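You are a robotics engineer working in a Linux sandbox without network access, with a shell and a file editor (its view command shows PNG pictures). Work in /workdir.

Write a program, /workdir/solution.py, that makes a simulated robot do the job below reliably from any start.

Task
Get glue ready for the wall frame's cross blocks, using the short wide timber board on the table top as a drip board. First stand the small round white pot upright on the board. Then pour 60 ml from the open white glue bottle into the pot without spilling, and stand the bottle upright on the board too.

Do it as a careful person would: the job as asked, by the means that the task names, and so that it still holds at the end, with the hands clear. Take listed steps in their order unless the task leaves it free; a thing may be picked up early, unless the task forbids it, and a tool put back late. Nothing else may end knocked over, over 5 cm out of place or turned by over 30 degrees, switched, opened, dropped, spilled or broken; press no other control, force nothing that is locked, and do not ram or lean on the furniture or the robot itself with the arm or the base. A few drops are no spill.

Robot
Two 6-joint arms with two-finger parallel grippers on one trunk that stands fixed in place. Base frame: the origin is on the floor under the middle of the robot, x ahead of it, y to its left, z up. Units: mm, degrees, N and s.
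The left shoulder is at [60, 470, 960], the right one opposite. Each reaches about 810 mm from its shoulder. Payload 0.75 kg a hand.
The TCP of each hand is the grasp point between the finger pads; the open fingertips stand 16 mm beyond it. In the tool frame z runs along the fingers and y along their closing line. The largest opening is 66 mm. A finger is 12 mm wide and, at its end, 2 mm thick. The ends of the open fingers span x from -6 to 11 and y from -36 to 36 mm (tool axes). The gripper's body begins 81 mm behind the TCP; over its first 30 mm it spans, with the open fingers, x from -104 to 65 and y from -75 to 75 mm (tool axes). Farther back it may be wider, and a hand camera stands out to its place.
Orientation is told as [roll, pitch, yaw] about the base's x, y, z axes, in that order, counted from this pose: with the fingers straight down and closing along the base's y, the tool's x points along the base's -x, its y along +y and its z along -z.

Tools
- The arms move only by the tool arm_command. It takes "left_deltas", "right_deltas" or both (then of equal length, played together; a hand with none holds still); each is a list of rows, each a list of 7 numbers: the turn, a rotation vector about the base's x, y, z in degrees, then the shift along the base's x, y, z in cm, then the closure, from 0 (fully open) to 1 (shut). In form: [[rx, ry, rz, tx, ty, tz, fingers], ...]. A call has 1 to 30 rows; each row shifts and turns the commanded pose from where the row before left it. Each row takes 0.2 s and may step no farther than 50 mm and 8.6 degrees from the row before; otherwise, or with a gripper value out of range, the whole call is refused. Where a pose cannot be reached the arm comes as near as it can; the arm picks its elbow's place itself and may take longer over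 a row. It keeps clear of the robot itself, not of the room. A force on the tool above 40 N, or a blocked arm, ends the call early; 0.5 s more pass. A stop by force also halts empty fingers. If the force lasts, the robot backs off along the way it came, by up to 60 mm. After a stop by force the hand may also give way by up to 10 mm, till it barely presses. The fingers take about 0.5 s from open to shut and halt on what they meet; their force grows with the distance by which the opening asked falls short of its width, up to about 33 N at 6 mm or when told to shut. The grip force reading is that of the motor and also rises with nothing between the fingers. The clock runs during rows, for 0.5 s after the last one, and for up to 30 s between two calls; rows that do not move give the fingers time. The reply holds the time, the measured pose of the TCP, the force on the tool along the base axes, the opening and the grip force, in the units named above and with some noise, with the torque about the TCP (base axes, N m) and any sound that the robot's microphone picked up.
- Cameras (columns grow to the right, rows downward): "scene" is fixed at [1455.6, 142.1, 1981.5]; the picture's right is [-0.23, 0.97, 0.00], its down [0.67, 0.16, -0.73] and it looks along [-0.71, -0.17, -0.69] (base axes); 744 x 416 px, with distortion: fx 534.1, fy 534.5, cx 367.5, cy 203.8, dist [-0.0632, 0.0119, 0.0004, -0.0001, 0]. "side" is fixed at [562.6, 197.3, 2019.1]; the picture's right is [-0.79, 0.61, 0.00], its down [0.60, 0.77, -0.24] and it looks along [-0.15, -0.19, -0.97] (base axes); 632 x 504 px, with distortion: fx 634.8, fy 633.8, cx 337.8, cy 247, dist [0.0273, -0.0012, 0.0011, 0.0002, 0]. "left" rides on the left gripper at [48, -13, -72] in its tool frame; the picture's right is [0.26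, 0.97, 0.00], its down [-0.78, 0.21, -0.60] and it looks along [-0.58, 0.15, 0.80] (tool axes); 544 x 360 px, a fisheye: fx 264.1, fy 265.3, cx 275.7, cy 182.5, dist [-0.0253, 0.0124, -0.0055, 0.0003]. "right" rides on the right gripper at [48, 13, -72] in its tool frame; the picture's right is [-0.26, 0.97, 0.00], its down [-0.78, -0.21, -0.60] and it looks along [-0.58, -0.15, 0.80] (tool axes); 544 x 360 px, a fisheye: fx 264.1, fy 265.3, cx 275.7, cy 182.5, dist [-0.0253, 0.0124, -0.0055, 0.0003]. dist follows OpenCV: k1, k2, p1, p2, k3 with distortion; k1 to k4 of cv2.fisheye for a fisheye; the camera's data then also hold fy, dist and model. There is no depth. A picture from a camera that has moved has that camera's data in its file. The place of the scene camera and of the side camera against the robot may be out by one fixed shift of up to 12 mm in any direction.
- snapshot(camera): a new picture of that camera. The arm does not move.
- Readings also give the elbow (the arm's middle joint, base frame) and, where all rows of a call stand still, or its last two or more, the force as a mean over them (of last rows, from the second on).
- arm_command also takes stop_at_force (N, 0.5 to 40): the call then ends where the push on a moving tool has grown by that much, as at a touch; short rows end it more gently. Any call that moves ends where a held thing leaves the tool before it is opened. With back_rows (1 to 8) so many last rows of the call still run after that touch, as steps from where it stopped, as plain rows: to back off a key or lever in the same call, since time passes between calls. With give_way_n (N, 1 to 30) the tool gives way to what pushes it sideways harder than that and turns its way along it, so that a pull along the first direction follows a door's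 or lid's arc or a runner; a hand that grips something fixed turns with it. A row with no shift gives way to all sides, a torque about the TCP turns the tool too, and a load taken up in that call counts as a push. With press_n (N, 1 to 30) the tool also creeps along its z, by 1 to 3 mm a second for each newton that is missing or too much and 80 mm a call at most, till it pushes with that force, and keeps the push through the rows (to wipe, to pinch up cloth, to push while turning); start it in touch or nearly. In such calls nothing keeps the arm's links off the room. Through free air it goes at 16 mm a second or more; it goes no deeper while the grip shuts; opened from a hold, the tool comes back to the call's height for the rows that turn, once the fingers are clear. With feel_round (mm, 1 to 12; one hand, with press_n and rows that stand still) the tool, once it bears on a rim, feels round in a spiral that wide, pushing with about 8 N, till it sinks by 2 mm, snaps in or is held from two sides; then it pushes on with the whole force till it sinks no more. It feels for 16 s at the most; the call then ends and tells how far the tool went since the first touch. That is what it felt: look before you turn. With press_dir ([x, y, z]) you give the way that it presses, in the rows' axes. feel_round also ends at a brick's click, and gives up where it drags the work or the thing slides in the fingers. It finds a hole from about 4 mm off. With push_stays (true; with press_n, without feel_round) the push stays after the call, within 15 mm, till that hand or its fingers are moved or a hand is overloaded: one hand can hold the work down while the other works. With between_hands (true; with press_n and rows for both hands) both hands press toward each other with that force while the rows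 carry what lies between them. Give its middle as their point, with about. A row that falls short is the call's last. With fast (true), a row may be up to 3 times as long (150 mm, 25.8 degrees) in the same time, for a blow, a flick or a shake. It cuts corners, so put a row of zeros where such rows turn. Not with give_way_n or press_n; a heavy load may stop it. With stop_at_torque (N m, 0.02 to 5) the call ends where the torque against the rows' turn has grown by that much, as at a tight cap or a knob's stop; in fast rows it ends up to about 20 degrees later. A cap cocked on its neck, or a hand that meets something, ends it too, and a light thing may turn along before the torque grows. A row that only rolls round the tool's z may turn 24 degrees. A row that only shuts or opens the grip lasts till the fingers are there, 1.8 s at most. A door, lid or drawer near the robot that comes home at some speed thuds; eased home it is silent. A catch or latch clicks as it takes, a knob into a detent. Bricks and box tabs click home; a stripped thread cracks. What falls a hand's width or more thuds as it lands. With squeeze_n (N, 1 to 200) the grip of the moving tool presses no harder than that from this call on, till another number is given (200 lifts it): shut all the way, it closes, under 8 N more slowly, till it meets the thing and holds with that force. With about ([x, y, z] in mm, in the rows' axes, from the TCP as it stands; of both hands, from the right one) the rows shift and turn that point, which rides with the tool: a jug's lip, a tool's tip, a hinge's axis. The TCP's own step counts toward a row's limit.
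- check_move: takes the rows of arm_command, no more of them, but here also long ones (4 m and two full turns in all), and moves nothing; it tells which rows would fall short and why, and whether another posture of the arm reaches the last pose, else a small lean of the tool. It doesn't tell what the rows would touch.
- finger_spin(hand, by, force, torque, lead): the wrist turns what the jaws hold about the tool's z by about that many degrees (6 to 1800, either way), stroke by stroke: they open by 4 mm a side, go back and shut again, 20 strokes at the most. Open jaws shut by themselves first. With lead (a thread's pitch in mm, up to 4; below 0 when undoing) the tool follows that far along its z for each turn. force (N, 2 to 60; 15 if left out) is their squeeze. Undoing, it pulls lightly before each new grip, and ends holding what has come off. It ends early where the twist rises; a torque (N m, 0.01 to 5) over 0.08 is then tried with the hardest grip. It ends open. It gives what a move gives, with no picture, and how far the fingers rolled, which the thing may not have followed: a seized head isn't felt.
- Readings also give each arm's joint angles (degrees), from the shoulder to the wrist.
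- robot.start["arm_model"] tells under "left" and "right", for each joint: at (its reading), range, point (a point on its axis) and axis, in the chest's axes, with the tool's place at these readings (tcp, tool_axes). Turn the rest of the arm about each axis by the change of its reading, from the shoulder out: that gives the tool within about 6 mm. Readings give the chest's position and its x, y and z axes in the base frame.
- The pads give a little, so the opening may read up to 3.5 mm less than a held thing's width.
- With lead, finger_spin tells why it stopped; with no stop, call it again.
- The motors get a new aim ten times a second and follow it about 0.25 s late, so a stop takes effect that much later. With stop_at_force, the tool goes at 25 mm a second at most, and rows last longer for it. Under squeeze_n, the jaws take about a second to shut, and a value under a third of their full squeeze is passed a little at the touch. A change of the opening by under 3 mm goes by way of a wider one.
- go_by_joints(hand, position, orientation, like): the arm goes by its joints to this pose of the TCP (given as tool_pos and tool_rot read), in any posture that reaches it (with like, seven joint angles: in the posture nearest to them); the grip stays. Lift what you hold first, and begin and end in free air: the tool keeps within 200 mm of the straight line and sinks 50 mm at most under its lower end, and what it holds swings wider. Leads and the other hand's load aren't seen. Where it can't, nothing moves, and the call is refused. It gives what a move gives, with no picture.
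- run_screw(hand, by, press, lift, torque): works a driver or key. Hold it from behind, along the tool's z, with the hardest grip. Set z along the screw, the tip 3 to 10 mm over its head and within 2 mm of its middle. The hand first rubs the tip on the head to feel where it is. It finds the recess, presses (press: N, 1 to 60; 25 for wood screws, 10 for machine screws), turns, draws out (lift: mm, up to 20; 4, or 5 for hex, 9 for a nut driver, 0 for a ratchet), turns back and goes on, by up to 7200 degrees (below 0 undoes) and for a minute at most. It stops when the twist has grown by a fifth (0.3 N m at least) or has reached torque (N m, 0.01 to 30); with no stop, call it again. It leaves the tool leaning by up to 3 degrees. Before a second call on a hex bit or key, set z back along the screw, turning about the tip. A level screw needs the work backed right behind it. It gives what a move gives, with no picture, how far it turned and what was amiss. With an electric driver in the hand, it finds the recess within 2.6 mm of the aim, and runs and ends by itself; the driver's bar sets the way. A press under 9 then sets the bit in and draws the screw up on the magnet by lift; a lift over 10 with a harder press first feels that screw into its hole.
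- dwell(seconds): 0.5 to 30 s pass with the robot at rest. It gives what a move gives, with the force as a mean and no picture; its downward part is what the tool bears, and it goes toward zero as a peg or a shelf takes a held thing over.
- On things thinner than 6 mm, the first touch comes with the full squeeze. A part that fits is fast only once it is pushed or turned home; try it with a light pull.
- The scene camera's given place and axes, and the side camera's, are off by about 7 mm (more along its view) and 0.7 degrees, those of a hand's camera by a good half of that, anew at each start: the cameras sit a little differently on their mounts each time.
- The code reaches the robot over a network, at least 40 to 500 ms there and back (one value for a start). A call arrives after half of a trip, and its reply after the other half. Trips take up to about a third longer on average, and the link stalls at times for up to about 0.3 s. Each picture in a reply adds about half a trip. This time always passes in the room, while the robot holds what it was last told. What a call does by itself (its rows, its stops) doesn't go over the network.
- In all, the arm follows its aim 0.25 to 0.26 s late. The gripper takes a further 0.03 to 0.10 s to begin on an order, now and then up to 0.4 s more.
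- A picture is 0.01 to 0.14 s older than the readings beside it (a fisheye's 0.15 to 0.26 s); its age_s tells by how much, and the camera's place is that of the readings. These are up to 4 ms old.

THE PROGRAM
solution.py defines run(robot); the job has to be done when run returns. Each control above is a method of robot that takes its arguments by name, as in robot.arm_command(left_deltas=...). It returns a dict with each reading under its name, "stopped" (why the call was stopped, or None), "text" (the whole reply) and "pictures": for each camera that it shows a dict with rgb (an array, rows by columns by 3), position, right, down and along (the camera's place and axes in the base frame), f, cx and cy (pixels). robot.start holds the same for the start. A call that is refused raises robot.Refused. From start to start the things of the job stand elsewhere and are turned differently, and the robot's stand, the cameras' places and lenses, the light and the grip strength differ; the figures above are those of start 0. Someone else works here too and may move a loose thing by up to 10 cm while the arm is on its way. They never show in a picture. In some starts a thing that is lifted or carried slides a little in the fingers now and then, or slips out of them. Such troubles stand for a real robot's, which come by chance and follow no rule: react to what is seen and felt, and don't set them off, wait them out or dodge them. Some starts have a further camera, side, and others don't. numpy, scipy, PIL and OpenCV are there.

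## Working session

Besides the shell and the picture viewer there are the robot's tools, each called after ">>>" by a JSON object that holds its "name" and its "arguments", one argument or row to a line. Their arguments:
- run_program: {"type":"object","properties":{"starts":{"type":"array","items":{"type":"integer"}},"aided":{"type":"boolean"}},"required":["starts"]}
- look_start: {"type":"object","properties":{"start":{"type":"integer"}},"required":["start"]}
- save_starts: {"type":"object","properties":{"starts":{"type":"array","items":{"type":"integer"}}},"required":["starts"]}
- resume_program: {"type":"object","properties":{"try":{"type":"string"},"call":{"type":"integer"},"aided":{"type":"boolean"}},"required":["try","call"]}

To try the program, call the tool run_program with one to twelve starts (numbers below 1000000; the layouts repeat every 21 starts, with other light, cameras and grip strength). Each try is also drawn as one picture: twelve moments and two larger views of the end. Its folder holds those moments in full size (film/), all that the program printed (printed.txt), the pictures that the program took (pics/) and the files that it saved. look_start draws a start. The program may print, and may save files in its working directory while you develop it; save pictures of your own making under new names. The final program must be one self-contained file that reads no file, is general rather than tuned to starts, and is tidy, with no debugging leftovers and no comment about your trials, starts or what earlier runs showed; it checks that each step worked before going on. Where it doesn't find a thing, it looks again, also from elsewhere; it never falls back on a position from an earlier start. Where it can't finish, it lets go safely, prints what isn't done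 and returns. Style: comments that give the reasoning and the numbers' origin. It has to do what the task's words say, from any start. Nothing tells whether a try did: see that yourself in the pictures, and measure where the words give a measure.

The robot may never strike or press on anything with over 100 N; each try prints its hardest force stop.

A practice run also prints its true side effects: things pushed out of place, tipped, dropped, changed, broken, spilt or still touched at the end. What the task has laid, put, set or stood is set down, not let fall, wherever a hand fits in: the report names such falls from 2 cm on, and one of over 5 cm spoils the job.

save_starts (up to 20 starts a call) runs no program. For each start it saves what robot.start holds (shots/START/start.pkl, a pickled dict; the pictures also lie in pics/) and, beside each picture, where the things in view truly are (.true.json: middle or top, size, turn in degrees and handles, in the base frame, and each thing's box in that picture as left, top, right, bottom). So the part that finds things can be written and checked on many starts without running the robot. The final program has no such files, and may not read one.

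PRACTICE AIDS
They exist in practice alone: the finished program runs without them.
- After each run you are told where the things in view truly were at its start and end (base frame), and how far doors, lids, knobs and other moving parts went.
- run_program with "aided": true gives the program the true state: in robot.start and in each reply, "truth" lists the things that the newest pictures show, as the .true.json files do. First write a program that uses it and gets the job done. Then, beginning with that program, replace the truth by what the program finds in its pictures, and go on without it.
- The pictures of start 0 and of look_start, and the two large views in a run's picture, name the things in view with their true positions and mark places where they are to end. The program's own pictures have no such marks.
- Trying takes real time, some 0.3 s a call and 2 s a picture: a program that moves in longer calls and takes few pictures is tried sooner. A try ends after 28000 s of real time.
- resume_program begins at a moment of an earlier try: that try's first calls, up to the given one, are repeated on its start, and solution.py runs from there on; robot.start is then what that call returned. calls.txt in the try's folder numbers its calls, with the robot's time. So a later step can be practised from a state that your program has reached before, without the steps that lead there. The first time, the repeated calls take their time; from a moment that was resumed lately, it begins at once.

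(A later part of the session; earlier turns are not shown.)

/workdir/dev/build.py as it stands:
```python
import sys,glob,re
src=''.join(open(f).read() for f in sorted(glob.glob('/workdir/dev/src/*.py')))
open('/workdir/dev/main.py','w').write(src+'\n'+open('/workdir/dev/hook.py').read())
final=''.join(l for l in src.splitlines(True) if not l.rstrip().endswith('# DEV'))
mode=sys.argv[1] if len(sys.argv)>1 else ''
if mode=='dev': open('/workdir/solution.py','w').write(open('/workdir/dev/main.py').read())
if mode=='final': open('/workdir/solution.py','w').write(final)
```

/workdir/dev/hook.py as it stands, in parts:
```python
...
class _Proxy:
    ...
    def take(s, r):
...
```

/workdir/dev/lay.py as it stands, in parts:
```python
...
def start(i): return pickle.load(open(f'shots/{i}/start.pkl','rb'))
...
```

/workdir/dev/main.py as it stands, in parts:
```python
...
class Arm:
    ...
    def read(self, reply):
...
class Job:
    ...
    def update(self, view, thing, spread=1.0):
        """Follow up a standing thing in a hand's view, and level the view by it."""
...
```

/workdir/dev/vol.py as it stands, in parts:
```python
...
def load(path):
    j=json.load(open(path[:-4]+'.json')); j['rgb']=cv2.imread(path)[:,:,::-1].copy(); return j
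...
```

>>> {"name": "run_program", "arguments": {
  "starts": [134,135,136,137,138,139,140,141]
}}

```text
start 134: the program ran to its end; ended at 305 s after 177 calls; force stops 0; side effects: none; picture: runs/036_start134/film.png
truly, at the start (base frame, mm): glue pot middle [624.0, -229.0, 923.0], turned -114.0 degrees; dusty timber offcut middle [540.0, -19.0, 919.0], turned -90.0 degrees; glue bottle middle [579.0, 229.0, 984.0], turned 81.0 degrees
truly, at the end (base frame, mm): glue pot middle [536.0, -52.0, 961.0], turned -104.0 degrees; dusty timber offcut middle [540.0, -19.0, 919.0], turned -90.0 degrees; glue bottle middle [544.0, 50.0, 1022.0], turned 152.0 degrees
truly, parts that move: clamp screw turns from 0 (shut) to 5400 (open) degrees: 0 at the start, 0 to 0 on the way, 0 at the end
Trouble: the pot is not where it was.
Done: pot and bottle stand on the board, with 61 ml of glue in the pot.

start 135: the program ran to its end; ended at 361 s after 168 calls; force stops 4, the hardest at 40 N; side effects: none; picture: runs/036_start135/film.png
truly, at the start (base frame, mm): glue pot middle [670.0, -285.0, 923.0], turned -16.0 degrees; dusty timber offcut middle [670.0, -62.0, 919.0], turned 21.0 degrees; glue bottle middle [617.0, 288.0, 984.0], turned -153.0 degrees
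truly, at the end (base frame, mm): glue pot middle [587.0, -76.0, 961.0], turned 3.0 degrees; dusty timber offcut middle [670.0, -62.0, 919.0], turned 21.0 degrees; glue bottle middle [620.0, 285.0, 984.0], turned -151.0 degrees
truly, parts that move: clamp screw turns from 0 (shut) to 5400 (open) degrees: 0 at the start, 0 to 0 on the way, 0 at the end; clamp pad slides from 0 (shut) to 60 (open) mm: 0 at the start, 0 to 0 on the way, 0 at the end
Trouble: the pot is not where it was.
Trouble: the right hand has run into something.
Trouble: the right hand has run into something.
Trouble: the right hand has run into something.
Trouble: the right hand has run into something.
Trouble: the right hand has run into something.
Trouble: the right hand has run into something.
Trouble: the right hand has run into something.
Not done: the glue is not poured; the bottle is not on the board.

start 136: the program ran to its end; ended at 343 s after 191 calls; force stops 0; side effects: none; picture: runs/036_start136/film.png
truly, at the start (base frame, mm): glue pot middle [599.0, -259.0, 923.0], turned -3.0 degrees; dusty timber offcut middle [645.0, 58.0, 919.0], turned -169.0 degrees; glue bottle middle [590.0, 232.0, 984.0], turned 28.0 degrees
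truly, at the end (base frame, mm): glue pot middle [559.0, 26.0, 961.0], turned 62.0 degrees; dusty timber offcut middle [645.0, 58.0, 919.0], turned -169.0 degrees; glue bottle middle [652.0, 76.0, 1022.0], turned -27.0 degrees
truly, parts that move: clamp screw turns from 0 (shut) to 5400 (open) degrees: 0 at the start, 0 to 0 on the way, 0 at the end; clamp pad slides from 0 (shut) to 60 (open) mm: 0 at the start, 0 to 0 on the way, 0 at the end
Trouble: the pot is not where it was.
Done: pot and bottle stand on the board, with 58 ml of glue in the pot.

start 137: the program ran to its end; ended at 227 s after 163 calls; force stops 0; side effects: none; picture: runs/036_start137/film.png
truly, at the start (base frame, mm): glue pot middle [639.0, -244.0, 923.0], turned -89.0 degrees; dusty timber offcut middle [537.0, 76.0, 919.0], turned 89.0 degrees; glue bottle middle [521.0, 363.0, 984.0], turned -38.0 degrees
truly, at the end (base frame, mm): glue pot middle [537.0, 22.0, 961.0], turned -86.0 degrees; dusty timber offcut middle [537.0, 76.0, 919.0], turned 89.0 degrees; glue bottle middle [527.0, 135.0, 1022.0], turned -19.0 degrees
truly, parts that move: clamp screw turns from 0 (shut) to 5400 (open) degrees: 0 at the start, 0 to 0 on the way, 0 at the end; clamp pad slides from 0 (shut) to 60 (open) mm: 0 at the start, 0 to 0 on the way, 0 at the end
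Done: pot and bottle stand on the board, with 58 ml of glue in the pot.

start 138: the program ran to its end; ended at 220 s after 160 calls; force stops 0; side effects: none; picture: runs/036_start138/film.png
truly, at the start (base frame, mm): glue pot middle [580.0, -164.0, 923.0], turned -70.0 degrees; dusty timber offcut middle [509.0, 163.0, 919.0], turned -95.0 degrees; glue bottle middle [673.0, 341.0, 984.0], turned 117.0 degrees
truly, at the end (base frame, mm): glue pot middle [494.0, 95.0, 961.0], turned -68.0 degrees; dusty timber offcut middle [509.0, 163.0, 919.0], turned -96.0 degrees; glue bottle middle [512.0, 210.0, 1022.0], turned 166.0 degrees
truly, parts that move: clamp screw turns from 0 (shut) to 5400 (open) degrees: 0 at the start, 0 to 0 on the way, 0 at the end; clamp pad slides from 0 (shut) to 60 (open) mm: 0 at the start, 0 to 0 on the way, 0 at the end
Done: pot and bottle stand on the board, with 60 ml of glue in the pot.

start 139: the program ran to its end; ended at 539 s after 304 calls; force stops 0; side effects: none; picture: runs/036_start139/film.png
truly, at the start (base frame, mm): glue pot middle [503.0, -254.0, 923.0], turned 56.0 degrees; dusty timber offcut middle [584.0, -85.0, 919.0], turned -169.0 degrees; glue bottle middle [662.0, 256.0, 984.0], turned 147.0 degrees
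truly, at the end (base frame, mm): glue pot middle [517.0, -92.0, 961.0], turned 62.0 degrees; dusty timber offcut middle [584.0, -85.0, 919.0], turned -169.0 degrees; glue bottle middle [606.0, -58.0, 1022.0], turned 125.0 degrees
truly, parts that move: clamp screw turns from 0 (shut) to 5400 (open) degrees: 0 at the start, 0 to 0 on the way, 0 at the end
Trouble: the bottle has slid in the fingers.
Trouble: the bottle has slid in the fingers.
Trouble: the bottle has slid in the fingers.
Trouble: the bottle has slid in the fingers.
Done: pot and bottle stand on the board, with 60 ml of glue in the pot.

start 140: the program ran to its end; ended at 229 s after 166 calls; force stops 0; side effects: none; picture: runs/036_start140/film.png
truly, at the start (base frame, mm): glue pot middle [519.0, -400.0, 923.0], turned -55.0 degrees; dusty timber offcut middle [620.0, -62.0, 919.0], turned 93.0 degrees; glue bottle middle [621.0, 264.0, 984.0], turned 5.0 degrees
truly, at the end (base frame, mm): glue pot middle [602.0, -55.0, 961.0], turned -58.0 degrees; dusty timber offcut middle [620.0, -62.0, 919.0], turned 93.0 degrees; glue bottle middle [638.0, 22.0, 1022.0], turned -25.0 degrees
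truly, parts that move: clamp screw turns from 0 (shut) to 5400 (open) degrees: 0 at the start, 0 to 0 on the way, 0 at the end; clamp pad slides from 0 (shut) to 60 (open) mm: 0 at the start, 0 to 0 on the way, 0 at the end
Done: pot and bottle stand on the board, with 64 ml of glue in the pot.

start 141: the program ran to its end; ended at 287 s after 177 calls; force stops 0; side effects: none; picture: runs/036_start141/film.png
truly, at the start (base frame, mm): glue pot middle [523.0, -407.0, 923.0], turned 57.0 degrees; dusty timber offcut middle [595.0, -114.0, 919.0], turned 155.0 degrees; glue bottle middle [521.0, 188.0, 984.0], turned -11.0 degrees
truly, at the end (base frame, mm): glue pot middle [585.0, -87.0, 961.0], turned 103.0 degrees; dusty timber offcut middle [595.0, -114.0, 919.0], turned 155.0 degrees; glue bottle middle [499.0, -102.0, 1022.0], turned -33.0 degrees
truly, parts that move: clamp screw turns from 0 (shut) to 5400 (open) degrees: 0 at the start, 0 to 0 on the way, 0 at the end; clamp pad slides from 0 (shut) to 60 (open) mm: 0 at the start, 0 to 0 on the way, 0 at the end
Done: pot and bottle stand on the board, with 62 ml of glue in the pot.
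```

```bash
cd /workdir/dev && cat vol.py && python3 vol.py 034_start133:511:-84
```

```text
from u import *
import os,re
def load(path):
    j=json.load(open(path[:-4]+'.json')); j['rgb']=cv2.imread(path)[:,:,::-1].copy(); return j
def height(ml):
    z=np.linspace(2,45,400); lo,hi=M.pot_inside(2.),M.pot_inside(z)
    return np.interp(ml,np.pi*(z-2)*(lo*lo+lo*hi+hi*hi)/3000,z)
def one(run,xy):
    foot=np.array([*xy,938.]); res=[]
    for path in sorted(glob.glob(f'../runs/{run}/pics/*_right.png'))[::-1][:9]:
        j=load(path); d=np.linalg.norm(np.array(j['position'])-foot)
        a=FakeArm(np.array(j['position'])+90*np.array(j['along'])); v=M.View(j,a)
        kind='close' if d<330 else 'far'
        if any(r[0]==kind for r in res): continue
        f=M.track(v,M.POT,foot,np.eye(3),(25,25,15,5,5,1),spread=1.7)
        for _ in range(2):
            a.tilt=a.tilt@f.tilt; v.place_camera(); f=M.fit(v,M.POT,f.foot,np.eye(3),(25,25,25,4,4,1))
        a.tilt=a.tilt@f.tilt; v.place_camera()
        res.append((kind,v,f,M.glue_volume(v,f.foot),os.path.basename(path)))
        if kind=='close': break
    return res
if __name__=='__main__':
    ims=[]
    for a in sys.argv[1:]:
        run,x,y=a.split(':'); res=one(run,(float(x),float(y)))
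        print(run,[(k,n,round(f.quality,2),round(ml,1)) for k,v,f,ml,n in res],flush=True)
        k,v,f,ml,n=res[-1]
        uv=v.project(f.foot+M.POT.solid); lo,hi=uv.min(0)-8,uv.max(0)+8; c=(lo+hi)/2; S=380; s=S/(hi-lo).max()
        A=np.array([[s,0,S/2-s*c[0]],[0,s,S/2-s*c[1]]]); im=cv2.warpAffine(v.lens['rgb'][:,:,::-1].copy(),A,(S,S),flags=cv2.INTER_CUBIC)
        for m,col in ((48,(255,0,0)),(60,(0,160,0)),(72,(0,0,255))):
            z=height(m); t=M.heading(M.bearing(f.foot-v.eye)+np.linspace(-70,70,11))
            for q in v.project(f.foot+t*M.pot_inside(z)+z*M.UP):
                q=A@[*q,1]; cv2.circle(im,(int(q[0]*16),int(q[1]*16)),22,col,-1,cv2.LINE_AA,4)
        cv2.putText(im,run[4:],(3,14),0,0.5,(0,0,0),1,cv2.LINE_AA); ims.append(im)
    cv2.imwrite('v.png',mont(ims,4))
034_start133 [('far', '216_right.png', np.float64(0.46), np.float64(57.6)), ('close', '150_right.png', np.float64(0.51), np.float64(60.0))]
```

View /workdir/runs/036_start135/film.png

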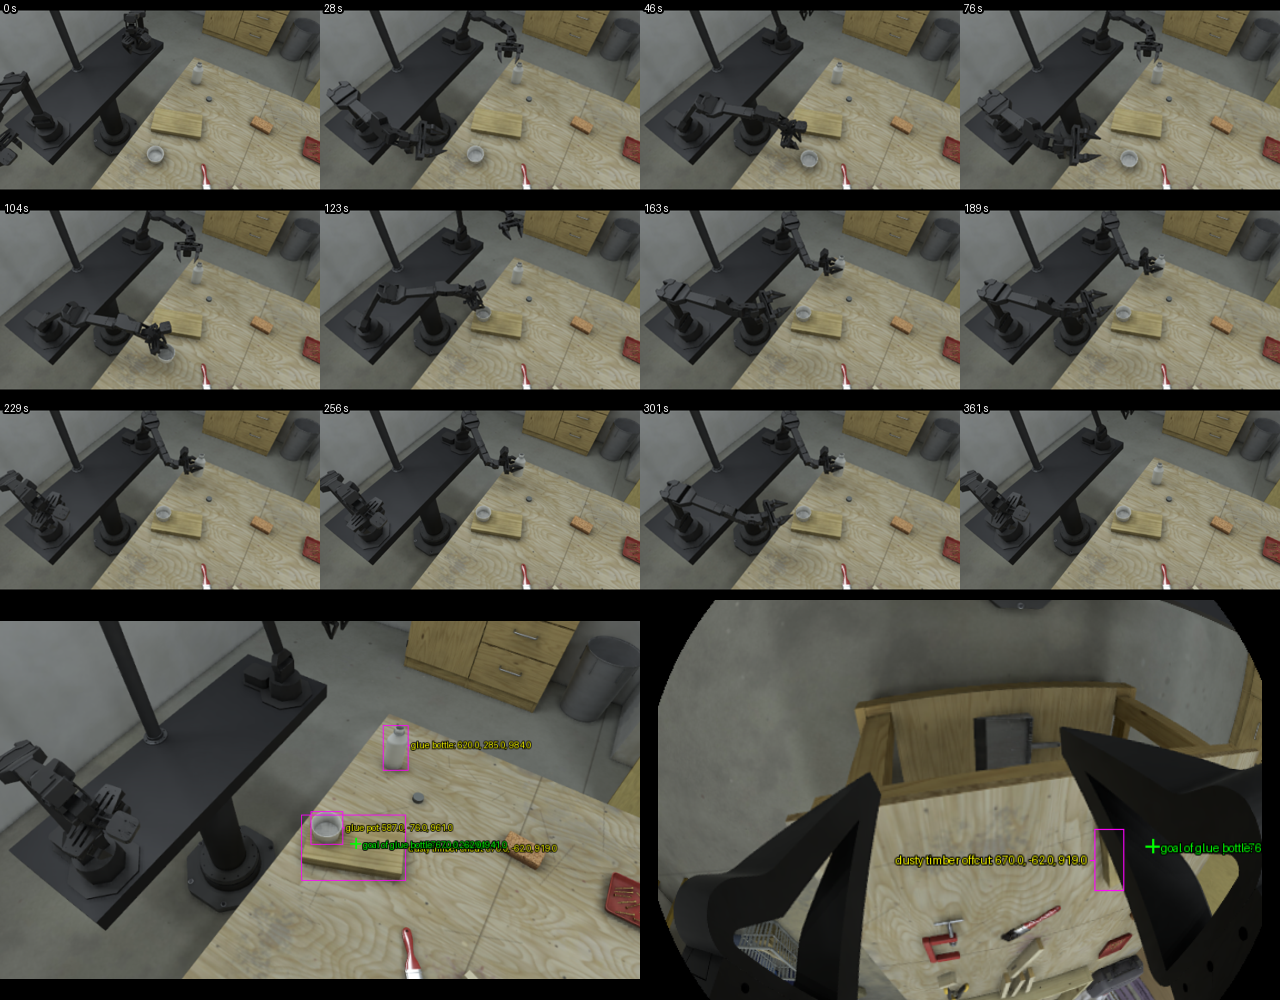

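```bash
cd /workdir/runs/036_start135 && ls; ls pics | grep png | tr '\n' ' '; cut -c1-220 calls.txt | sed -n 60,170p
```

```text
calls.txt
film
film.png
pics
printed.txt
solution.py
000_left.png 000_right.png 000_scene.png 000_side.png 003_scene.png 004_side.png 008_left.png 013_right.png 019_right.png 022_right.png 031_scene.png 032_side.png 035_left.png 039_right.png 045_right.png 048_right.png 064_left.png 073_left.png 077_left.png 084_left.png 087_left.png 091_left.png 093_left.png 098_right.png 104_scene.png 105_side.png 107_right.png 111_right.png 117_scene.png 118_side.png 120_right.png 124_right.png 130_scene.png 131_side.png 133_right.png 137_right.png 144_scene.png 145_side.png 147_right.png 149_right.png 153_right.png 158_scene.png 159_side.png 161_right.png 164_right.png 170_scene.png 171_side.png 173_right.png 176_right.png 60 124.1 s arm_command
61 124.3 s snapshot
62 133.7 s arm_command
63 140.3 s arm_command
64 141.3 s arm_command
65 143.7 s arm_command
66 143.8 s snapshot
67 146.3 s arm_command
68 147.3 s arm_command
69 147.5 s snapshot
70 149.9 s arm_command
71 151.3 s arm_command
72 151.4 s snapshot
73 153.5 s arm_command
74 153.6 s snapshot
75 155.9 s arm_command
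76 162.8 s arm_command
77 164.6 s arm_command
78 164.7 s snapshot
79 167.6 s arm_command
80 168.6 s arm_command
81 170.2 s arm_command
82 176.7 s arm_command
83 176.8 s snapshot
84 177.0 s snapshot
85 185.8 s arm_command
86 185.9 s snapshot
87 189.4 s arm_command
88 191.2 s arm_command
89 191.3 s snapshot
90 193.8 s arm_command
91 194.6 s arm_command
92 196.2 s arm_command
93 202.6 s arm_command
94 202.8 s snapshot
95 202.9 s snapshot
96 211.8 s arm_command
97 212.0 s snapshot
98 215.8 s arm_command
99 217.6 s arm_command
100 217.7 s snapshot
101 219.9 s arm_command
102 220.8 s arm_command
103 222.5 s arm_command
104 228.9 s arm_command
105 229.0 s snapshot
106 229.2 s snapshot
107 238.3 s arm_command
108 238.5 s snapshot
109 242.0 s arm_command
110 243.7 s arm_command
111 243.8 s snapshot
112 246.2 s arm_command
113 247.0 s arm_command
114 248.6 s arm_command
115 255.0 s arm_command
116 256.2 s arm_command
117 256.4 s snapshot
118 256.6 s snapshot
119 265.5 s arm_command
120 265.6 s snapshot
121 268.4 s arm_command
122 268.6 s snapshot
123 272.3 s arm_command
124 273.9 s arm_command
125 274.0 s snapshot
126 276.6 s arm_command
127 277.5 s arm_command
128 279.1 s arm_command
129 285.5 s arm_command
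130 285.6 s snapshot
131 285.8 s snapshot
132 294.9 s arm_command
133 295.0 s snapshot
134 298.9 s arm_command
135 300.6 s arm_command
136 300.7 s snapshot
137 303.5 s arm_command
138 304.4 s arm_command
139 306.1 s arm_command
140 312.5 s arm_command
141 312.6 s snapshot
142 312.8 s snapshot
143 321.8 s arm_command
144 321.9 s snapshot
145 325.4 s arm_command
146 327.0 s arm_command
147 327.2 s snapshot
148 329.7 s arm_command
149 330.5 s arm_command
150 331.5 s arm_command
151 332.5 s arm_command
152 333.5 s arm_command
153 334.5 s arm_command
154 335.6 s arm_command
155 336.6 s arm_command
156 337.6 s arm_command
157 338.6 s arm_command
158 339.6 s arm_command
159 340.6 s arm_command
160 341.6 s arm_command
161 342.7 s arm_command
162 343.5 s arm_command
163 344.7 s arm_command
164 346.9 s arm_command
165 349.1 s arm_command
166 352.9 s arm_command
167 354.6 s arm_command
168 361.0 s arm_command
```

```bash
cd /workdir/dev && cp -r src src_bak8 && python3 build.py dev && cat n.sh tr.py hook.py
```

```text
#!/bin/bash
# short notes
grep -v "update pot #[0-9]* q 0.[4-7]" /workdir/runs/$1/notes.txt | grep -v "pulse\|held 0 bottle #[0-9]* q 0.[345].* yaw .* tilt \[ *-*[01]\.[0-9]* *-*[01]\.[0-9]* *\]" | awk '/ roll /{r++; if(r>3 && $0 !~ /ml [1-9]/) next} {print}' | cut -c1-${2:-170}
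from u import *
L=pickle.load(open(sys.argv[1]+'/log.pkl','rb')); t0=float(sys.argv[2]); t1=float(sys.argv[3])
for e in L['trace']:
    if e[0]=='play' and t0<=e[6]['time']<=t1:
        s=e[1]; r=e[6]
        print(r['time'],s[0],'p',np.round(r[s+'_tool_pos']),'q',e[3],'lag',e[4]-e[3],'band',e[5],'F',np.round(r[s+'_contact_force']),r['stopped'] or '')

# ---- development only
import pickle as _pk, sys as _sys
np.set_printoptions(precision=1, suppress=True, linewidth=200)
_LOG = dict(shots=[], trace=[], truth={}, time=0.0)
_OUT = _sys.stdout
def note(*a):
    print(f"[{_LOG['time']:.0f}]", *[round(float(x), 2) if isinstance(x, (float, np.floating)) else x for x in a], file=_OUT, flush=True)
    _LOG['trace'].append(('note', len(_LOG['shots']), a))
def trace(*a):
    _LOG['trace'].append(tuple({k: v for k, v in x.items() if k not in ('pictures', 'text', 'truth')} if isinstance(x, dict) else x for x in a))
def true(thing):
    t = _LOG['truth'].get({'pot': 'glue pot', 'bottle': 'glue bottle', 'board': 'dusty timber offcut'}[thing.name])
    if not t: return np.zeros(3), 0.0, 0.0
    return np.array([*t['centre'][:2], t['foot_top_z'][0]]), t['yaw'], t['tilt']
def judge(tag, thing, view, f, pivot=None):
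    p, yaw, tilt = true(thing)
    _LOG['trace'].append(('fit', len(_LOG['shots']) - 1, tag, thing.name, view.pivot, view.eye, view.axes, tuple(f), pivot))
    note(tag, thing.name, '#%d' % (len(_LOG['shots']) - 1), 'q', f.quality, 'err', f.foot - p, 'yaw', '' if thing is POT else wrap(bearing(f.axes[:, 0]) - yaw, 180.), 'tilt', turn_of(f.tilt)[:2])
class _Proxy:
    def __init__(s, robot):
        s.r = robot; s.start = robot.start; s.Refused = robot.Refused; s.take(robot.start); s.last = robot.start
    def take(s, r):
        for t in r.get('truth', []): _LOG['truth'][t['name']] = t
        if 'time' in r: _LOG['time'] = r['time']; s.last = r
        for c, p in r.get('pictures', {}).items():
            q = dict(p); q['rgb'] = cv2.imencode('.png', p['rgb'])[1]
            _LOG['shots'].append(dict(cam=c, pic=q, truth=dict(_LOG['truth']), r={k: v for k, v in s.last.items() if k not in ('pictures', 'text', 'truth', 'arm_model')}))
        extra = [l for l in r.get('text', '').split('\n') if not l.startswith(('left_', 'right_', 'chest', 'time', 'stop')) and l and 'joints allow' not in l] if 'time' in r else []
        if extra: note('TEXT', extra)
        return r
    def __getattr__(s, name):
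        return lambda **kw: s.take(getattr(s.r, name)(**kw))
if 'run' in globals():
    _run = run
    def run(robot):
        global _OUT
        _OUT = open('notes.txt', 'w')
        try: _run(_Proxy(robot))
        except Trouble as t: print('TROUBLE', t); note('TROUBLE', str(t))
        finally: _pk.dump(_LOG, open('log.pkl', 'wb'))
```

>>> {"name": "run_program", "arguments": {
  "starts": [135],
  "aided": true
}}

```text
start 135: the program ran to its end; ended at 225 s after 156 calls; force stops 0; side effects: none; picture: runs/037_start135/film.png
truly, at the start (base frame, mm): glue pot middle [670.0, -285.0, 923.0], turned -16.0 degrees; dusty timber offcut middle [670.0, -62.0, 919.0], turned 21.0 degrees; glue bottle middle [617.0, 288.0, 984.0], turned -153.0 degrees
truly, at the end (base frame, mm): glue pot middle [570.0, -50.0, 961.0], turned -10.0 degrees; dusty timber offcut middle [670.0, -62.0, 919.0], turned 21.0 degrees; glue bottle middle [667.0, -42.0, 1022.0], turned 132.0 degrees
truly, parts that move: clamp screw turns from 0 (shut) to 5400 (open) degrees: 0 at the start, 0 to 0 on the way, 0 at the end; clamp pad slides from 0 (shut) to 60 (open) mm: 0 at the start, 0 to 0 on the way, 0 at the end
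Done: pot and bottle stand on the board, with 61 ml of glue in the pot.
```

```bash
cd /workdir && cat > solution.py <<'EOF'
def run(robot):
    s = robot.start
    print(s["text"])
    print({k: v for k, v in s.items() if k not in ("pictures", "text", "arm_model", "truth")})
EOF
cd dev; python3 - <<'EOF'
import json
for n in ('098','107','111','120','124','133','137','147','149','153','161','164','173','176'):
    j=json.load(open(f'../runs/036_start135/pics/{n}_right.json')); print(n,[round(x) for x in j['position']],[round(x,2) for x in j['along']])
EOF
```

```text
098 [523, -236, 1174] [0.26, 0.62, -0.74]
107 [542, -330, 1265] [0.23, 0.59, -0.78]
111 [525, -228, 1161] [0.25, 0.61, -0.75]
120 [543, -327, 1266] [0.23, 0.59, -0.78]
124 [522, -227, 1162] [0.24, 0.62, -0.74]
133 [542, -329, 1262] [0.23, 0.58, -0.78]
137 [526, -227, 1161] [0.24, 0.61, -0.75]
147 [545, -334, 1262] [0.23, 0.58, -0.78]
149 [553, -315, 1261] [0.25, 0.6, -0.76]
153 [524, -224, 1164] [0.24, 0.62, -0.75]
161 [540, -329, 1267] [0.23, 0.59, -0.78]
164 [525, -225, 1164] [0.25, 0.62, -0.75]
173 [539, -329, 1267] [0.23, 0.58, -0.78]
176 [526, -228, 1164] [0.24, 0.62, -0.75]
```

>>> {"name": "resume_program", "arguments": {
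  "try": "036_start135",
  "call": 77
}}

```text
start 135: the program ran to its end; ended at 164 s after 0 calls; force stops 4, the hardest at 40 N; side effects: glue bottle is still touched; picture: runs/038_start135/film.png
truly, at the start (base frame, mm): glue pot middle [670.0, -285.0, 923.0], turned -16.0 degrees; dusty timber offcut middle [670.0, -62.0, 919.0], turned 21.0 degrees; glue bottle middle [617.0, 288.0, 984.0], turned -153.0 degrees
truly, at the end (base frame, mm): glue pot middle [585.0, -81.0, 961.0], turned -2.0 degrees; dusty timber offcut middle [670.0, -62.0, 919.0], turned 21.0 degrees; glue bottle middle [621.0, 285.0, 1044.0], turned -154.0 degrees; glue bottle cap middle [750.0, 200.0, 908.0], turned -90.0 degrees; paint brush middle [944.0, -265.0, 907.0], turned -55.0 degrees
truly, parts that move: clamp screw turns from 0 (shut) to 5400 (open) degrees: 0 at the start, 0 to 0 on the way, 0 at the end
time: 163.8
left_tool_pos: [619.7, 279.8, 1043.6]
left_tool_rot: [-15.3, -82.7, 45.4]
left_contact_force: [4.4, -5.4, -7.6]
left_moment: [0.09, -0.12, 0.15]
left_gripper_width: 41.4
left_finger_force: 27.3
left_joint angles: [36.7, 31.5, 0.0, 81.4, -92.5, 65.8, 113.8]
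left_elbow: [226.5, 346.3, 1184.8]
right_tool_pos: [548.2, -180.7, 1094.8]
right_tool_rot: [4.0, 77.1, -121.2]
right_contact_force: [2.0, -0.9, 5.5]
right_moment: [0.02, -0.03, 0.35]
right_gripper_width: 65.8
right_finger_force: 0.1
right_joint angles: [19.1, 11.1, 0.0, 99.1, 96.5, 34.9, 72.0]
right_elbow: [169.3, -431.6, 1243.1]
right joints allow a turn about the tool's z of: [100.0, -240.0]
chest position: [0.0, -0.1, 960.0]
chest axes: [[1.0, 0.0, 0.0], [0.0, 1.0, 0.0], [0.0, 0.0, 1.0]]
stops so far: 4, the hardest at 40 N
{'stopped': None, 'time': 163.8, 'left_tool_pos': [619.7, 279.8, 1043.6], 'left_tool_rot': [-15.3, -82.7, 45.4], 'left_contact_force': [4.4, -5.4, -7.6], 'left_moment': [0.09, -0.12, 0.15], 'left_gripper_width': 41.4, 'left_finger_force': 27.3, 'left_joint angles': [36.7, 31.5, 0.0, 81.4, -92.5, 65.8, 113.8], 'left_elbow': [226.5, 346.3, 1184.8], 'right_tool_pos': [548.2, -180.7, 1094.8], 'right_tool_rot': [4.0, 77.1, -121.2], 'right_contact_force': [2.0, -0.9, 5.5], 'right_moment': [0.02, -0.03, 0.35], 'right_gripper_width': 65.8, 'right_finger_force': 0.1, 'right_joint angles': [19.1, 11.1, 0.0, 99.1, 96.5, 34.9, 72.0], 'right_elbow': [169.3, -431.6, 1243.1], "right joints allow a turn about the tool's z of": [100.0, -240.0], 'chest position': [0.0, -0.1, 960.0], 'chest axes': [[1.0, 0.0, 0.0], [0.0, 1.0, 0.0], [0.0, 0.0, 1.0]], 'stops so far': '4, the hardest at 40 N'}
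```

>>> {"name": "resume_program", "arguments": {
  "try": "036_start135",
  "call": 79
}}

```text
start 135: the program ran to its end; ended at 167 s after 0 calls; force stops 0; side effects: glue bottle is still touched; picture: runs/039_start135/film.png
truly, at the start (base frame, mm): glue pot middle [670.0, -285.0, 923.0], turned -16.0 degrees; dusty timber offcut middle [670.0, -62.0, 919.0], turned 21.0 degrees; glue bottle middle [617.0, 288.0, 984.0], turned -153.0 degrees
truly, at the end (base frame, mm): glue pot middle [585.0, -81.0, 961.0], turned -2.0 degrees; dusty timber offcut middle [670.0, -62.0, 919.0], turned 21.0 degrees; glue bottle middle [621.0, 285.0, 1045.0], turned -154.0 degrees; glue bottle cap middle [750.0, 200.0, 908.0], turned -90.0 degrees; paint brush middle [944.0, -265.0, 907.0], turned -55.0 degrees
time: 166.8
left_tool_pos: [619.7, 279.9, 1044.7]
left_tool_rot: [-16.3, -82.7, 46.4]
left_contact_force: [4.8, -5.6, -7.1]
left_moment: [0.07, -0.11, 0.12]
left_gripper_width: 41.4
left_finger_force: 27.3
left_joint angles: [36.7, 31.4, 0.0, 81.3, -92.5, 65.8, 113.8]
left_elbow: [226.5, 346.3, 1184.8]
right_tool_pos: [542.0, -151.5, 1069.0]
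right_tool_rot: [0.9, 73.8, -121.4]
right_contact_force: [-16.2, -8.2, -1.6]
right_moment: [0.06, 0.02, 0.28]
right_gripper_width: 65.8
right_finger_force: 0.1
right_joint angles: [22.4, 14.3, 0.0, 97.5, 93.4, 33.7, 74.5]
right_elbow: [181.3, -419.6, 1236.1]
right joints allow a turn about the tool's z of: [100.0, -250.0]
chest position: [0.0, -0.1, 960.0]
chest axes: [[1.0, 0.0, 0.0], [0.0, 1.0, 0.0], [0.0, 0.0, 1.0]]
stops so far: 4, the hardest at 40 N
{'stopped': None, 'time': 166.8, 'left_tool_pos': [619.7, 279.9, 1044.7], 'left_tool_rot': [-16.3, -82.7, 46.4], 'left_contact_force': [4.8, -5.6, -7.1], 'left_moment': [0.07, -0.11, 0.12], 'left_gripper_width': 41.4, 'left_finger_force': 27.3, 'left_joint angles': [36.7, 31.4, 0.0, 81.3, -92.5, 65.8, 113.8], 'left_elbow': [226.5, 346.3, 1184.8], 'right_tool_pos': [542.0, -151.5, 1069.0], 'right_tool_rot': [0.9, 73.8, -121.4], 'right_contact_force': [-16.2, -8.2, -1.6], 'right_moment': [0.06, 0.02, 0.28], 'right_gripper_width': 65.8, 'right_finger_force': 0.1, 'right_joint angles': [22.4, 14.3, 0.0, 97.5, 93.4, 33.7, 74.5], 'right_elbow': [181.3, -419.6, 1236.1], "right joints allow a turn about the tool's z of": [100.0, -250.0], 'chest position': [0.0, -0.1, 960.0], 'chest axes': [[1.0, 0.0, 0.0], [0.0, 1.0, 0.0], [0.0, 0.0, 1.0]], 'stops so far': '4, the hardest at 40 N'}
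```

```bash
cd /workdir/dev && cp final_v1.py ../solution.py; ./n.sh 037_start135 200 | head -60; sed -n 1,60p ../runs/036_start135/calls.txt | tr '\n' ';'
```

```text
[0] mount [ 0. -1.  4.] 0.91
[0] mount [ 0.  1. -2.] 0.88
[2] located board [-6.6 -8.4  0. ] [0.4, 0.31]
[2] located pot [-5.2 -8.6  0. ] [0.42, 0.53]
[2] located bottle [-9.  -7.7  0. ] [0.27, 0.39, 0.17]
[14] inspect [0.62, 0.62, 0.62, 0.62] board #6 q 0.49 err [ 8.3  5.2 -2. ] yaw 3.36 tilt [-2.2  0.2]
[14] aim [  8.4 -10.    4.6]
[25] inspect [0.63, 0.63, 0.62] pot #7 q 0.49 err [-5.1  8.2 -4.8] yaw  tilt [-2.6  0.5]
[25] aim [-6.9 -5.2  4. ]
[25] plan pot 55 -1 17.72
[42] confirm pot #9 q 0.33 err [-3.3 -9.   0.7] yaw  tilt [-0.4  1.2]
[48] width 3.5
[50] set_down [-83.9 205.7   5.3] lean 3.15 7 slant 5.0 error [ -2.9 -15.3  -1. ] margin 54.29 stretch 561.43
[56] update board #10 q 0.46 err [-6.6 -6.4  0. ] yaw 3.56 tilt [-0.1 -0. ]
[56] held 0,0 pot #10 q 0.55 err [-3.7 -8.6  6.6] yaw  tilt [9.1 4.7]
[56] set_down [-6.5 -1.4 -3.9] lean 10.95 10 slant 5.0 error [  5.2 -17.1  -3.2] margin 54.27 stretch 562.49
[58] update board #11 q 0.47 err [-6.6 -6.4 -0.1] yaw 3.53 tilt [-0.  0.]
[58] held 0,0 pot #11 q 0.56 err [-4.3 -8.3  8.7] yaw  tilt [ 1.1 -0. ]
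[58] set_down [-0.6  0.8  3.9] lean 5.53 5 slant 5.0 error [  5.2 -19.2  -5.8] margin 54.27 stretch 566.74
[64] touch at -4.99 12.21 [-0.2 -0.2 -0.6  0.2 -0.  -0.3]
[69] update board #12 q 0.47 err [-6.5 -6.6 -0. ] yaw 3.49 tilt [-0.  0.]
[69] ranged 9.69 0.49
[69] on board pot #12 q 0.49 err [ -4.5 -10.6   7.5] yaw  tilt [0.5 0.4]
[69] STANDS pot spare 17.44 true margin 54.04
[74] inspect [0.45, 0.45, 0.44] bottle #13 q 0.39 err [ 2.1  9.1 -0.9] yaw 0.82 tilt [-1.2 -0.9]
[74] aim [  0.1 -14.7   4.4]
[74] plan bottle [14.9 27.8  5. ]
[90] update bottle #14 q 0.42 err [-1.9 -9.  -6.8] yaw 0.56 tilt [-2.7  0.4]
[93] update bottle #15 q 0.49 err [-11.6  -7.1  -0.8] yaw -0.47 tilt [-0.1 -0.2]
[97] width 40.6
[97] collar -6.0 0.0 0.58
[99] collar 0.0 0.0 0.59
[109] inspect [0.81, 0.8] pot #18 q 0.56 err [-10.9  11.5  -7.7] yaw  tilt [-3.   0.2]
[109] aim [-13.2 -13.6  12.9]
[113] inspect [0.82, 0.81, 0.81] pot #19 q 0.57 err [ -4.9 -12.5   1.1] yaw  tilt [-0.2 -0.3]
[113] aim [3.3 3.3 1.3]
[113] collar 0.0 0.0 0.59
[120] collar 1.0 0.0 0.61
[126] collar 0.0 -1.0 0.59
[126] held 0,0 bottle #23 q 0.49 err [16.2 61.2 17.8] yaw 0.97 tilt [4.8 3.9]
[126] roll 62.0 tilt 64.56 64 mouth [10.4 -6.7  0. ] error [ 1.5 -3.9 -2.6] str 577.47 ml 0.0
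[129] collar 0.0 -1.0 0.6
[129] held 0,0 bottle #25 q 0.5 err [14.2 66.  21.9] yaw 1.73 tilt [-0.2 -1.3]
[129] roll 62.0 tilt 65.45 65 mouth [ 0.3 -0.1  0. ] error [ 2.3 -3.2 -2.1] str 562.17 ml 0.0
[132] collar 0.0 -1.0 0.6
[132] held 0,0 bottle #27 q 0.48 err [16.6 69.3 23.6] yaw 1.33 tilt [0.4 1.2]
[132] roll 68.0 tilt 71.83 71 mouth [1.3 1.1 0. ] error [ 2.  -2.6 -3.1] str 562.24 ml 0.0
[134] collar 0.0 0.0 0.59
[134] held 0,0 bottle #29 q 0.46 err [18.7 71.5 23.8] yaw 1.3 tilt [-0.3  0.7]
[138] collar 0.0 -1.0 0.59
[138] held 0,0 bottle #31 q 0.46 err [17.8 70.9 24.1] yaw 1.72 tilt [0.3 0.7]
[140] collar 1.0 0.0 0.58
[140] held 0,0 bottle #33 q 0.48 err [19.1 71.3 24.6] yaw 1.64 tilt [0.3 0.5]
[141] collar 0.0 -1.0 0.58
[141] held 0,0 bottle #35 q 0.48 err [19.3 71.1 24.2] yaw 1.55 tilt [0.1 1. ]
[143] collar 0.0 -1.0 0.58
[143] runs at 83.23 86 ml 1.0
[146] collar 0.0 -1.0 0.59
[146] held 0,0 bottle #39 q 0.44 err [15.7 70.  24.1] yaw 2.36 tilt [ 0.  -0.7]
[146] ML 9.03 depth 83.2 mouth [3.6 2.  0. ]
1 1.2 s go_by_joints;2 2.0 s go_by_joints;3 2.1 s snapshot;4 2.3 s snapshot;5 13.2 s arm_command;6 14.2 s arm_command;7 14.3 s snapshot;8 22.7 s arm_command;9 23.9 s arm_command;10 25.1 s arm_command;11 25.2 s snapshot;12 28.1 s arm_command;13 34.3 s arm_command;14 36.7 s arm_command;15 36.8 s snapshot;16 39.5 s arm_command;17 39.6 s snapshot;18 46.3 s arm_command;19 47.5 s arm_command;20 48.8 s arm_command;21 50.4 s arm_command;22 52.6 s arm_command;23 56.2 s arm_command;24 56.3 s snapshot;25 56.5 s snapshot;26 68.0 s arm_command;27 68.1 s snapshot;28 76.1 s arm_command;29 77.3 s arm_command;30 77.4 s snapshot;31 79.7 s arm_command;32 86.3 s arm_command;33 87.7 s arm_command;34 90.3 s arm_command;35 90.4 s snapshot;36 92.9 s arm_command;37 93.0 s snapshot;38 94.7 s arm_command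;39 95.9 s arm_command;40 97.0 s arm_command;41 98.2 s arm_command;42 99.0 s arm_command;43 100.2 s arm_command;44 101.4 s arm_command;45 103.4 s arm_command;46 107.5 s arm_command;47 108.5 s arm_command;48 109.5 s arm_command;49 110.5 s arm_command;50 110.7 s snapshot;51 112.4 s arm_command;52 113.5 s arm_command;53 114.5 s arm_command;54 115.3 s arm_command;55 116.6 s arm_command;56 117.8 s arm_command;57 119.4 s arm_command;58 119.5 s snapshot;59 122.7 s arm_command;60 124.1 s arm_command;
```

```bash
cd /workdir/runs && grep -c STOP */notes.txt | grep -v ":0"; grep -h "STOP" */notes.txt | cut -c1-200 | tail -30
```

```text
028_start51/notes.txt:15
029_start51/notes.txt:3
035_start133/notes.txt:4
[99] STOP right stopped in row 2 (right hand): the force on the tool passed its limit at 40 N (the readings are from after the stop); the commanded pose is now the measured one [ 705.8 -226.   933.4] 
[104] STOP right stopped in row 3 (right hand): the force on the tool passed its limit at 40 N (the readings are from after the stop); the commanded pose is now the measured one [ 691.2 -226.  1008.2]
[106] STOP right stopped in row 6 (right hand): the force on the tool passed its limit at 40 N (the readings are from after the stop); the commanded pose is now the measured one [ 680.  -207.5  997.4]
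[108] STOP right stopped in row 6 (right hand): the force on the tool passed its limit at 40 N (the readings are from after the stop); the commanded pose is now the measured one [ 672.6 -194.7  987.7]
[130] STOP right stopped in row 4 (right hand): the force on the tool passed its limit at 40 N (the readings are from after the stop); the commanded pose is now the measured one [ 686.5 -219.6  987.6]
[131] STOP right stopped in row 5 (right hand): the force on the tool passed its limit at 40 N (the readings are from after the stop); the commanded pose is now the measured one [ 678.5 -202.2  979.4]
[133] STOP right stopped in row 6 (right hand): the force on the tool passed its limit at 40 N (the readings are from after the stop); the commanded pose is now the measured one [ 670.7 -193.3  970.1]
[155] STOP right stopped in row 4 (right hand): the force on the tool passed its limit at 40 N (the readings are from after the stop); the commanded pose is now the measured one [ 689.7 -221.1  988.6]
[156] STOP right stopped in row 6 (right hand): the force on the tool passed its limit at 40 N (the readings are from after the stop); the commanded pose is now the measured one [ 678.7 -203.   976.3]
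[158] STOP right stopped in row 6 (right hand): the force on the tool passed its limit at 40 N (the readings are from after the stop); the commanded pose is now the measured one [ 673.  -195.   968.7]
[181] STOP right stopped in row 4 (right hand): the force on the tool passed its limit at 40 N (the readings are from after the stop); the commanded pose is now the measured one [ 685.3 -216.4 1000.9]
[183] STOP right stopped in row 6 (right hand): the force on the tool passed its limit at 40 N (the readings are from after the stop); the commanded pose is now the measured one [ 673.3 -194.6  986.4]
[184] STOP right stopped in row 6 (right hand): the force on the tool passed its limit at 40 N (the readings are from after the stop); the commanded pose is now the measured one [ 665.6 -185.7  975.6]
[196] STOP right stopped in row 2 (right hand): the force on the tool passed its limit at 40 N (the readings are from after the stop); the commanded pose is now the measured one [ 696.4 -231.7  969.4]
[198] STOP right stopped in row 2 (right hand): the force on the tool passed its limit at 40 N (the readings are from after the stop); the commanded pose is now the measured one [ 695.6 -230.2  953.1]
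[104] STOP right stopped (right hand): the force on the tool passed its limit at 40 N (the readings are from after the stop); the commanded pose is now the measured one [ 699.2 -222.1 1040.3] [23.5, 8
[120] STOP right stopped in row 5 (right hand): the force on the tool passed its limit at 40 N (the readings are from after the stop); the commanded pose is now the measured one [ 693.5 -225.8 1045.1]
[128] STOP right stopped in row 10 (right hand): the force on the tool passed its limit at 40 N (the readings are from after the stop); the commanded pose is now the measured one [ 694.3 -224.7 1042.6
[192] STOP left None [ 634.   -39.5 1054.8] [17.3, -6.4, -15.9] [ -42.    57.6   40.8  120.7   -5.  -120.6]
[192] STOP left None [ 633.6  -39.1 1056.2] [16.3, -5.9, -13.1] [ -42.3   57.3   40.9  132.3   -4.3 -132. ]
[193] STOP left None [ 633.   -38.6 1059.6] [20.9, -6.2, -12.2] [ -42.6   56.9   41.3  141.7   -3.4 -141.5]
[236] STOP left None [ 636.4  -41.5 1047.3] [9.1, -5.0, -11.0] [ -43.1   57.4   42.3  113.9    0.  -112.9]
```

```bash
cd /workdir/dev && python3 build.py dev
```

```text
(no output)
```

>>> {"name": "resume_program", "arguments": {
  "try": "036_start135",
  "call": 25,
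  "aided": true
}}

```text
start 135: the program crashed; ended at 56 s after 0 calls; force stops 0; side effects: none; picture: runs/040_start135/film.png
truly, at the start (base frame, mm): glue pot middle [670.0, -285.0, 923.0], turned -16.0 degrees; dusty timber offcut middle [670.0, -62.0, 919.0], turned 21.0 degrees; glue bottle middle [617.0, 288.0, 984.0], turned -153.0 degrees
truly, at the end (base frame, mm): glue pot middle [740.0, -269.0, 923.0], turned -12.0 degrees; dusty timber offcut middle [670.0, -62.0, 919.0], turned 21.0 degrees; glue bottle middle [617.0, 288.0, 984.0], turned -153.0 degrees
truly, parts that move: clamp screw turns from 0 (shut) to 5400 (open) degrees: 0 at the start, 0 to 0 on the way, 0 at the end
Traceback (most recent call last):
  File "solution.py", line 1510, in run
    try: _run(_Proxy(robot))
         ~~~~^^^^^^^^^^^^^^^
  File "solution.py", line 1447, in run
    job, troubles = Job(robot), []
                    ~~~^^^^^^^
  File "solution.py", line 998, in __init__
    self.right, self.left = Arm(robot, "right"), Arm(robot, "left")
                            ~~~^^^^^^^^^^^^^^^^
  File "solution.py", line 517, in __init__
    self.mount = mount_error(View(robot.start["pictures"][side]), self.p, self.R)
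                                  ~~~~~~~~~~~~~~~~~~~~~~~^^^^^^
KeyError: 'right'
```

```bash
cd /workdir/dev && python3 - <<'EOF'
s=open('hook.py').read()
s=s.replace("""        s.r = robot; s.start = robot.start; s.Refused = robot.Refused; s.take(robot.start); s.last = robot.start
""","""        s.r = robot; s.start = dict(robot.start); s.Refused = robot.Refused
        if len(s.start.get('pictures', {})) < 3:      # resumed
            pics = {}
            for c in ('left', 'right', 'scene', 'side'):
                try: pics.update(robot.snapshot(camera=c)['pictures'])
                except robot.Refused: pass
            s.start = dict(robot.dwell(seconds=0.5)); s.start['pictures'] = pics
        s.take(s.start); s.last = s.start
""")
open('hook.py','w').write(s)
EOF
python3 build.py dev
```

```text
(no output)
```

>>> {"name": "resume_program", "arguments": {
  "try": "036_start135",
  "call": 25,
  "aided": true
}}

```text
start 135: the program ran to its end; ended at 338 s after 179 calls; force stops 3, the hardest at 40 N; side effects: none; picture: runs/041_start135/film.png
truly, at the start (base frame, mm): glue pot middle [670.0, -285.0, 923.0], turned -16.0 degrees; dusty timber offcut middle [670.0, -62.0, 919.0], turned 21.0 degrees; glue bottle middle [617.0, 288.0, 984.0], turned -153.0 degrees
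truly, at the end (base frame, mm): glue pot middle [581.0, -72.0, 961.0], turned 10.0 degrees; dusty timber offcut middle [670.0, -62.0, 919.0], turned 21.0 degrees; glue bottle middle [668.0, -41.0, 1022.0], turned 126.0 degrees
truly, parts that move: clamp screw turns from 0 (shut) to 5400 (open) degrees: 0 at the start, 0 to 0 on the way, 0 at the end; clamp pad slides from 0 (shut) to 60 (open) mm: 0 at the start, 0 to 0 on the way, 0 at the end
Trouble: the right hand has run into something.
Trouble: the right hand has run into something.
Done: pot and bottle stand on the board, with 62 ml of glue in the pot.
```

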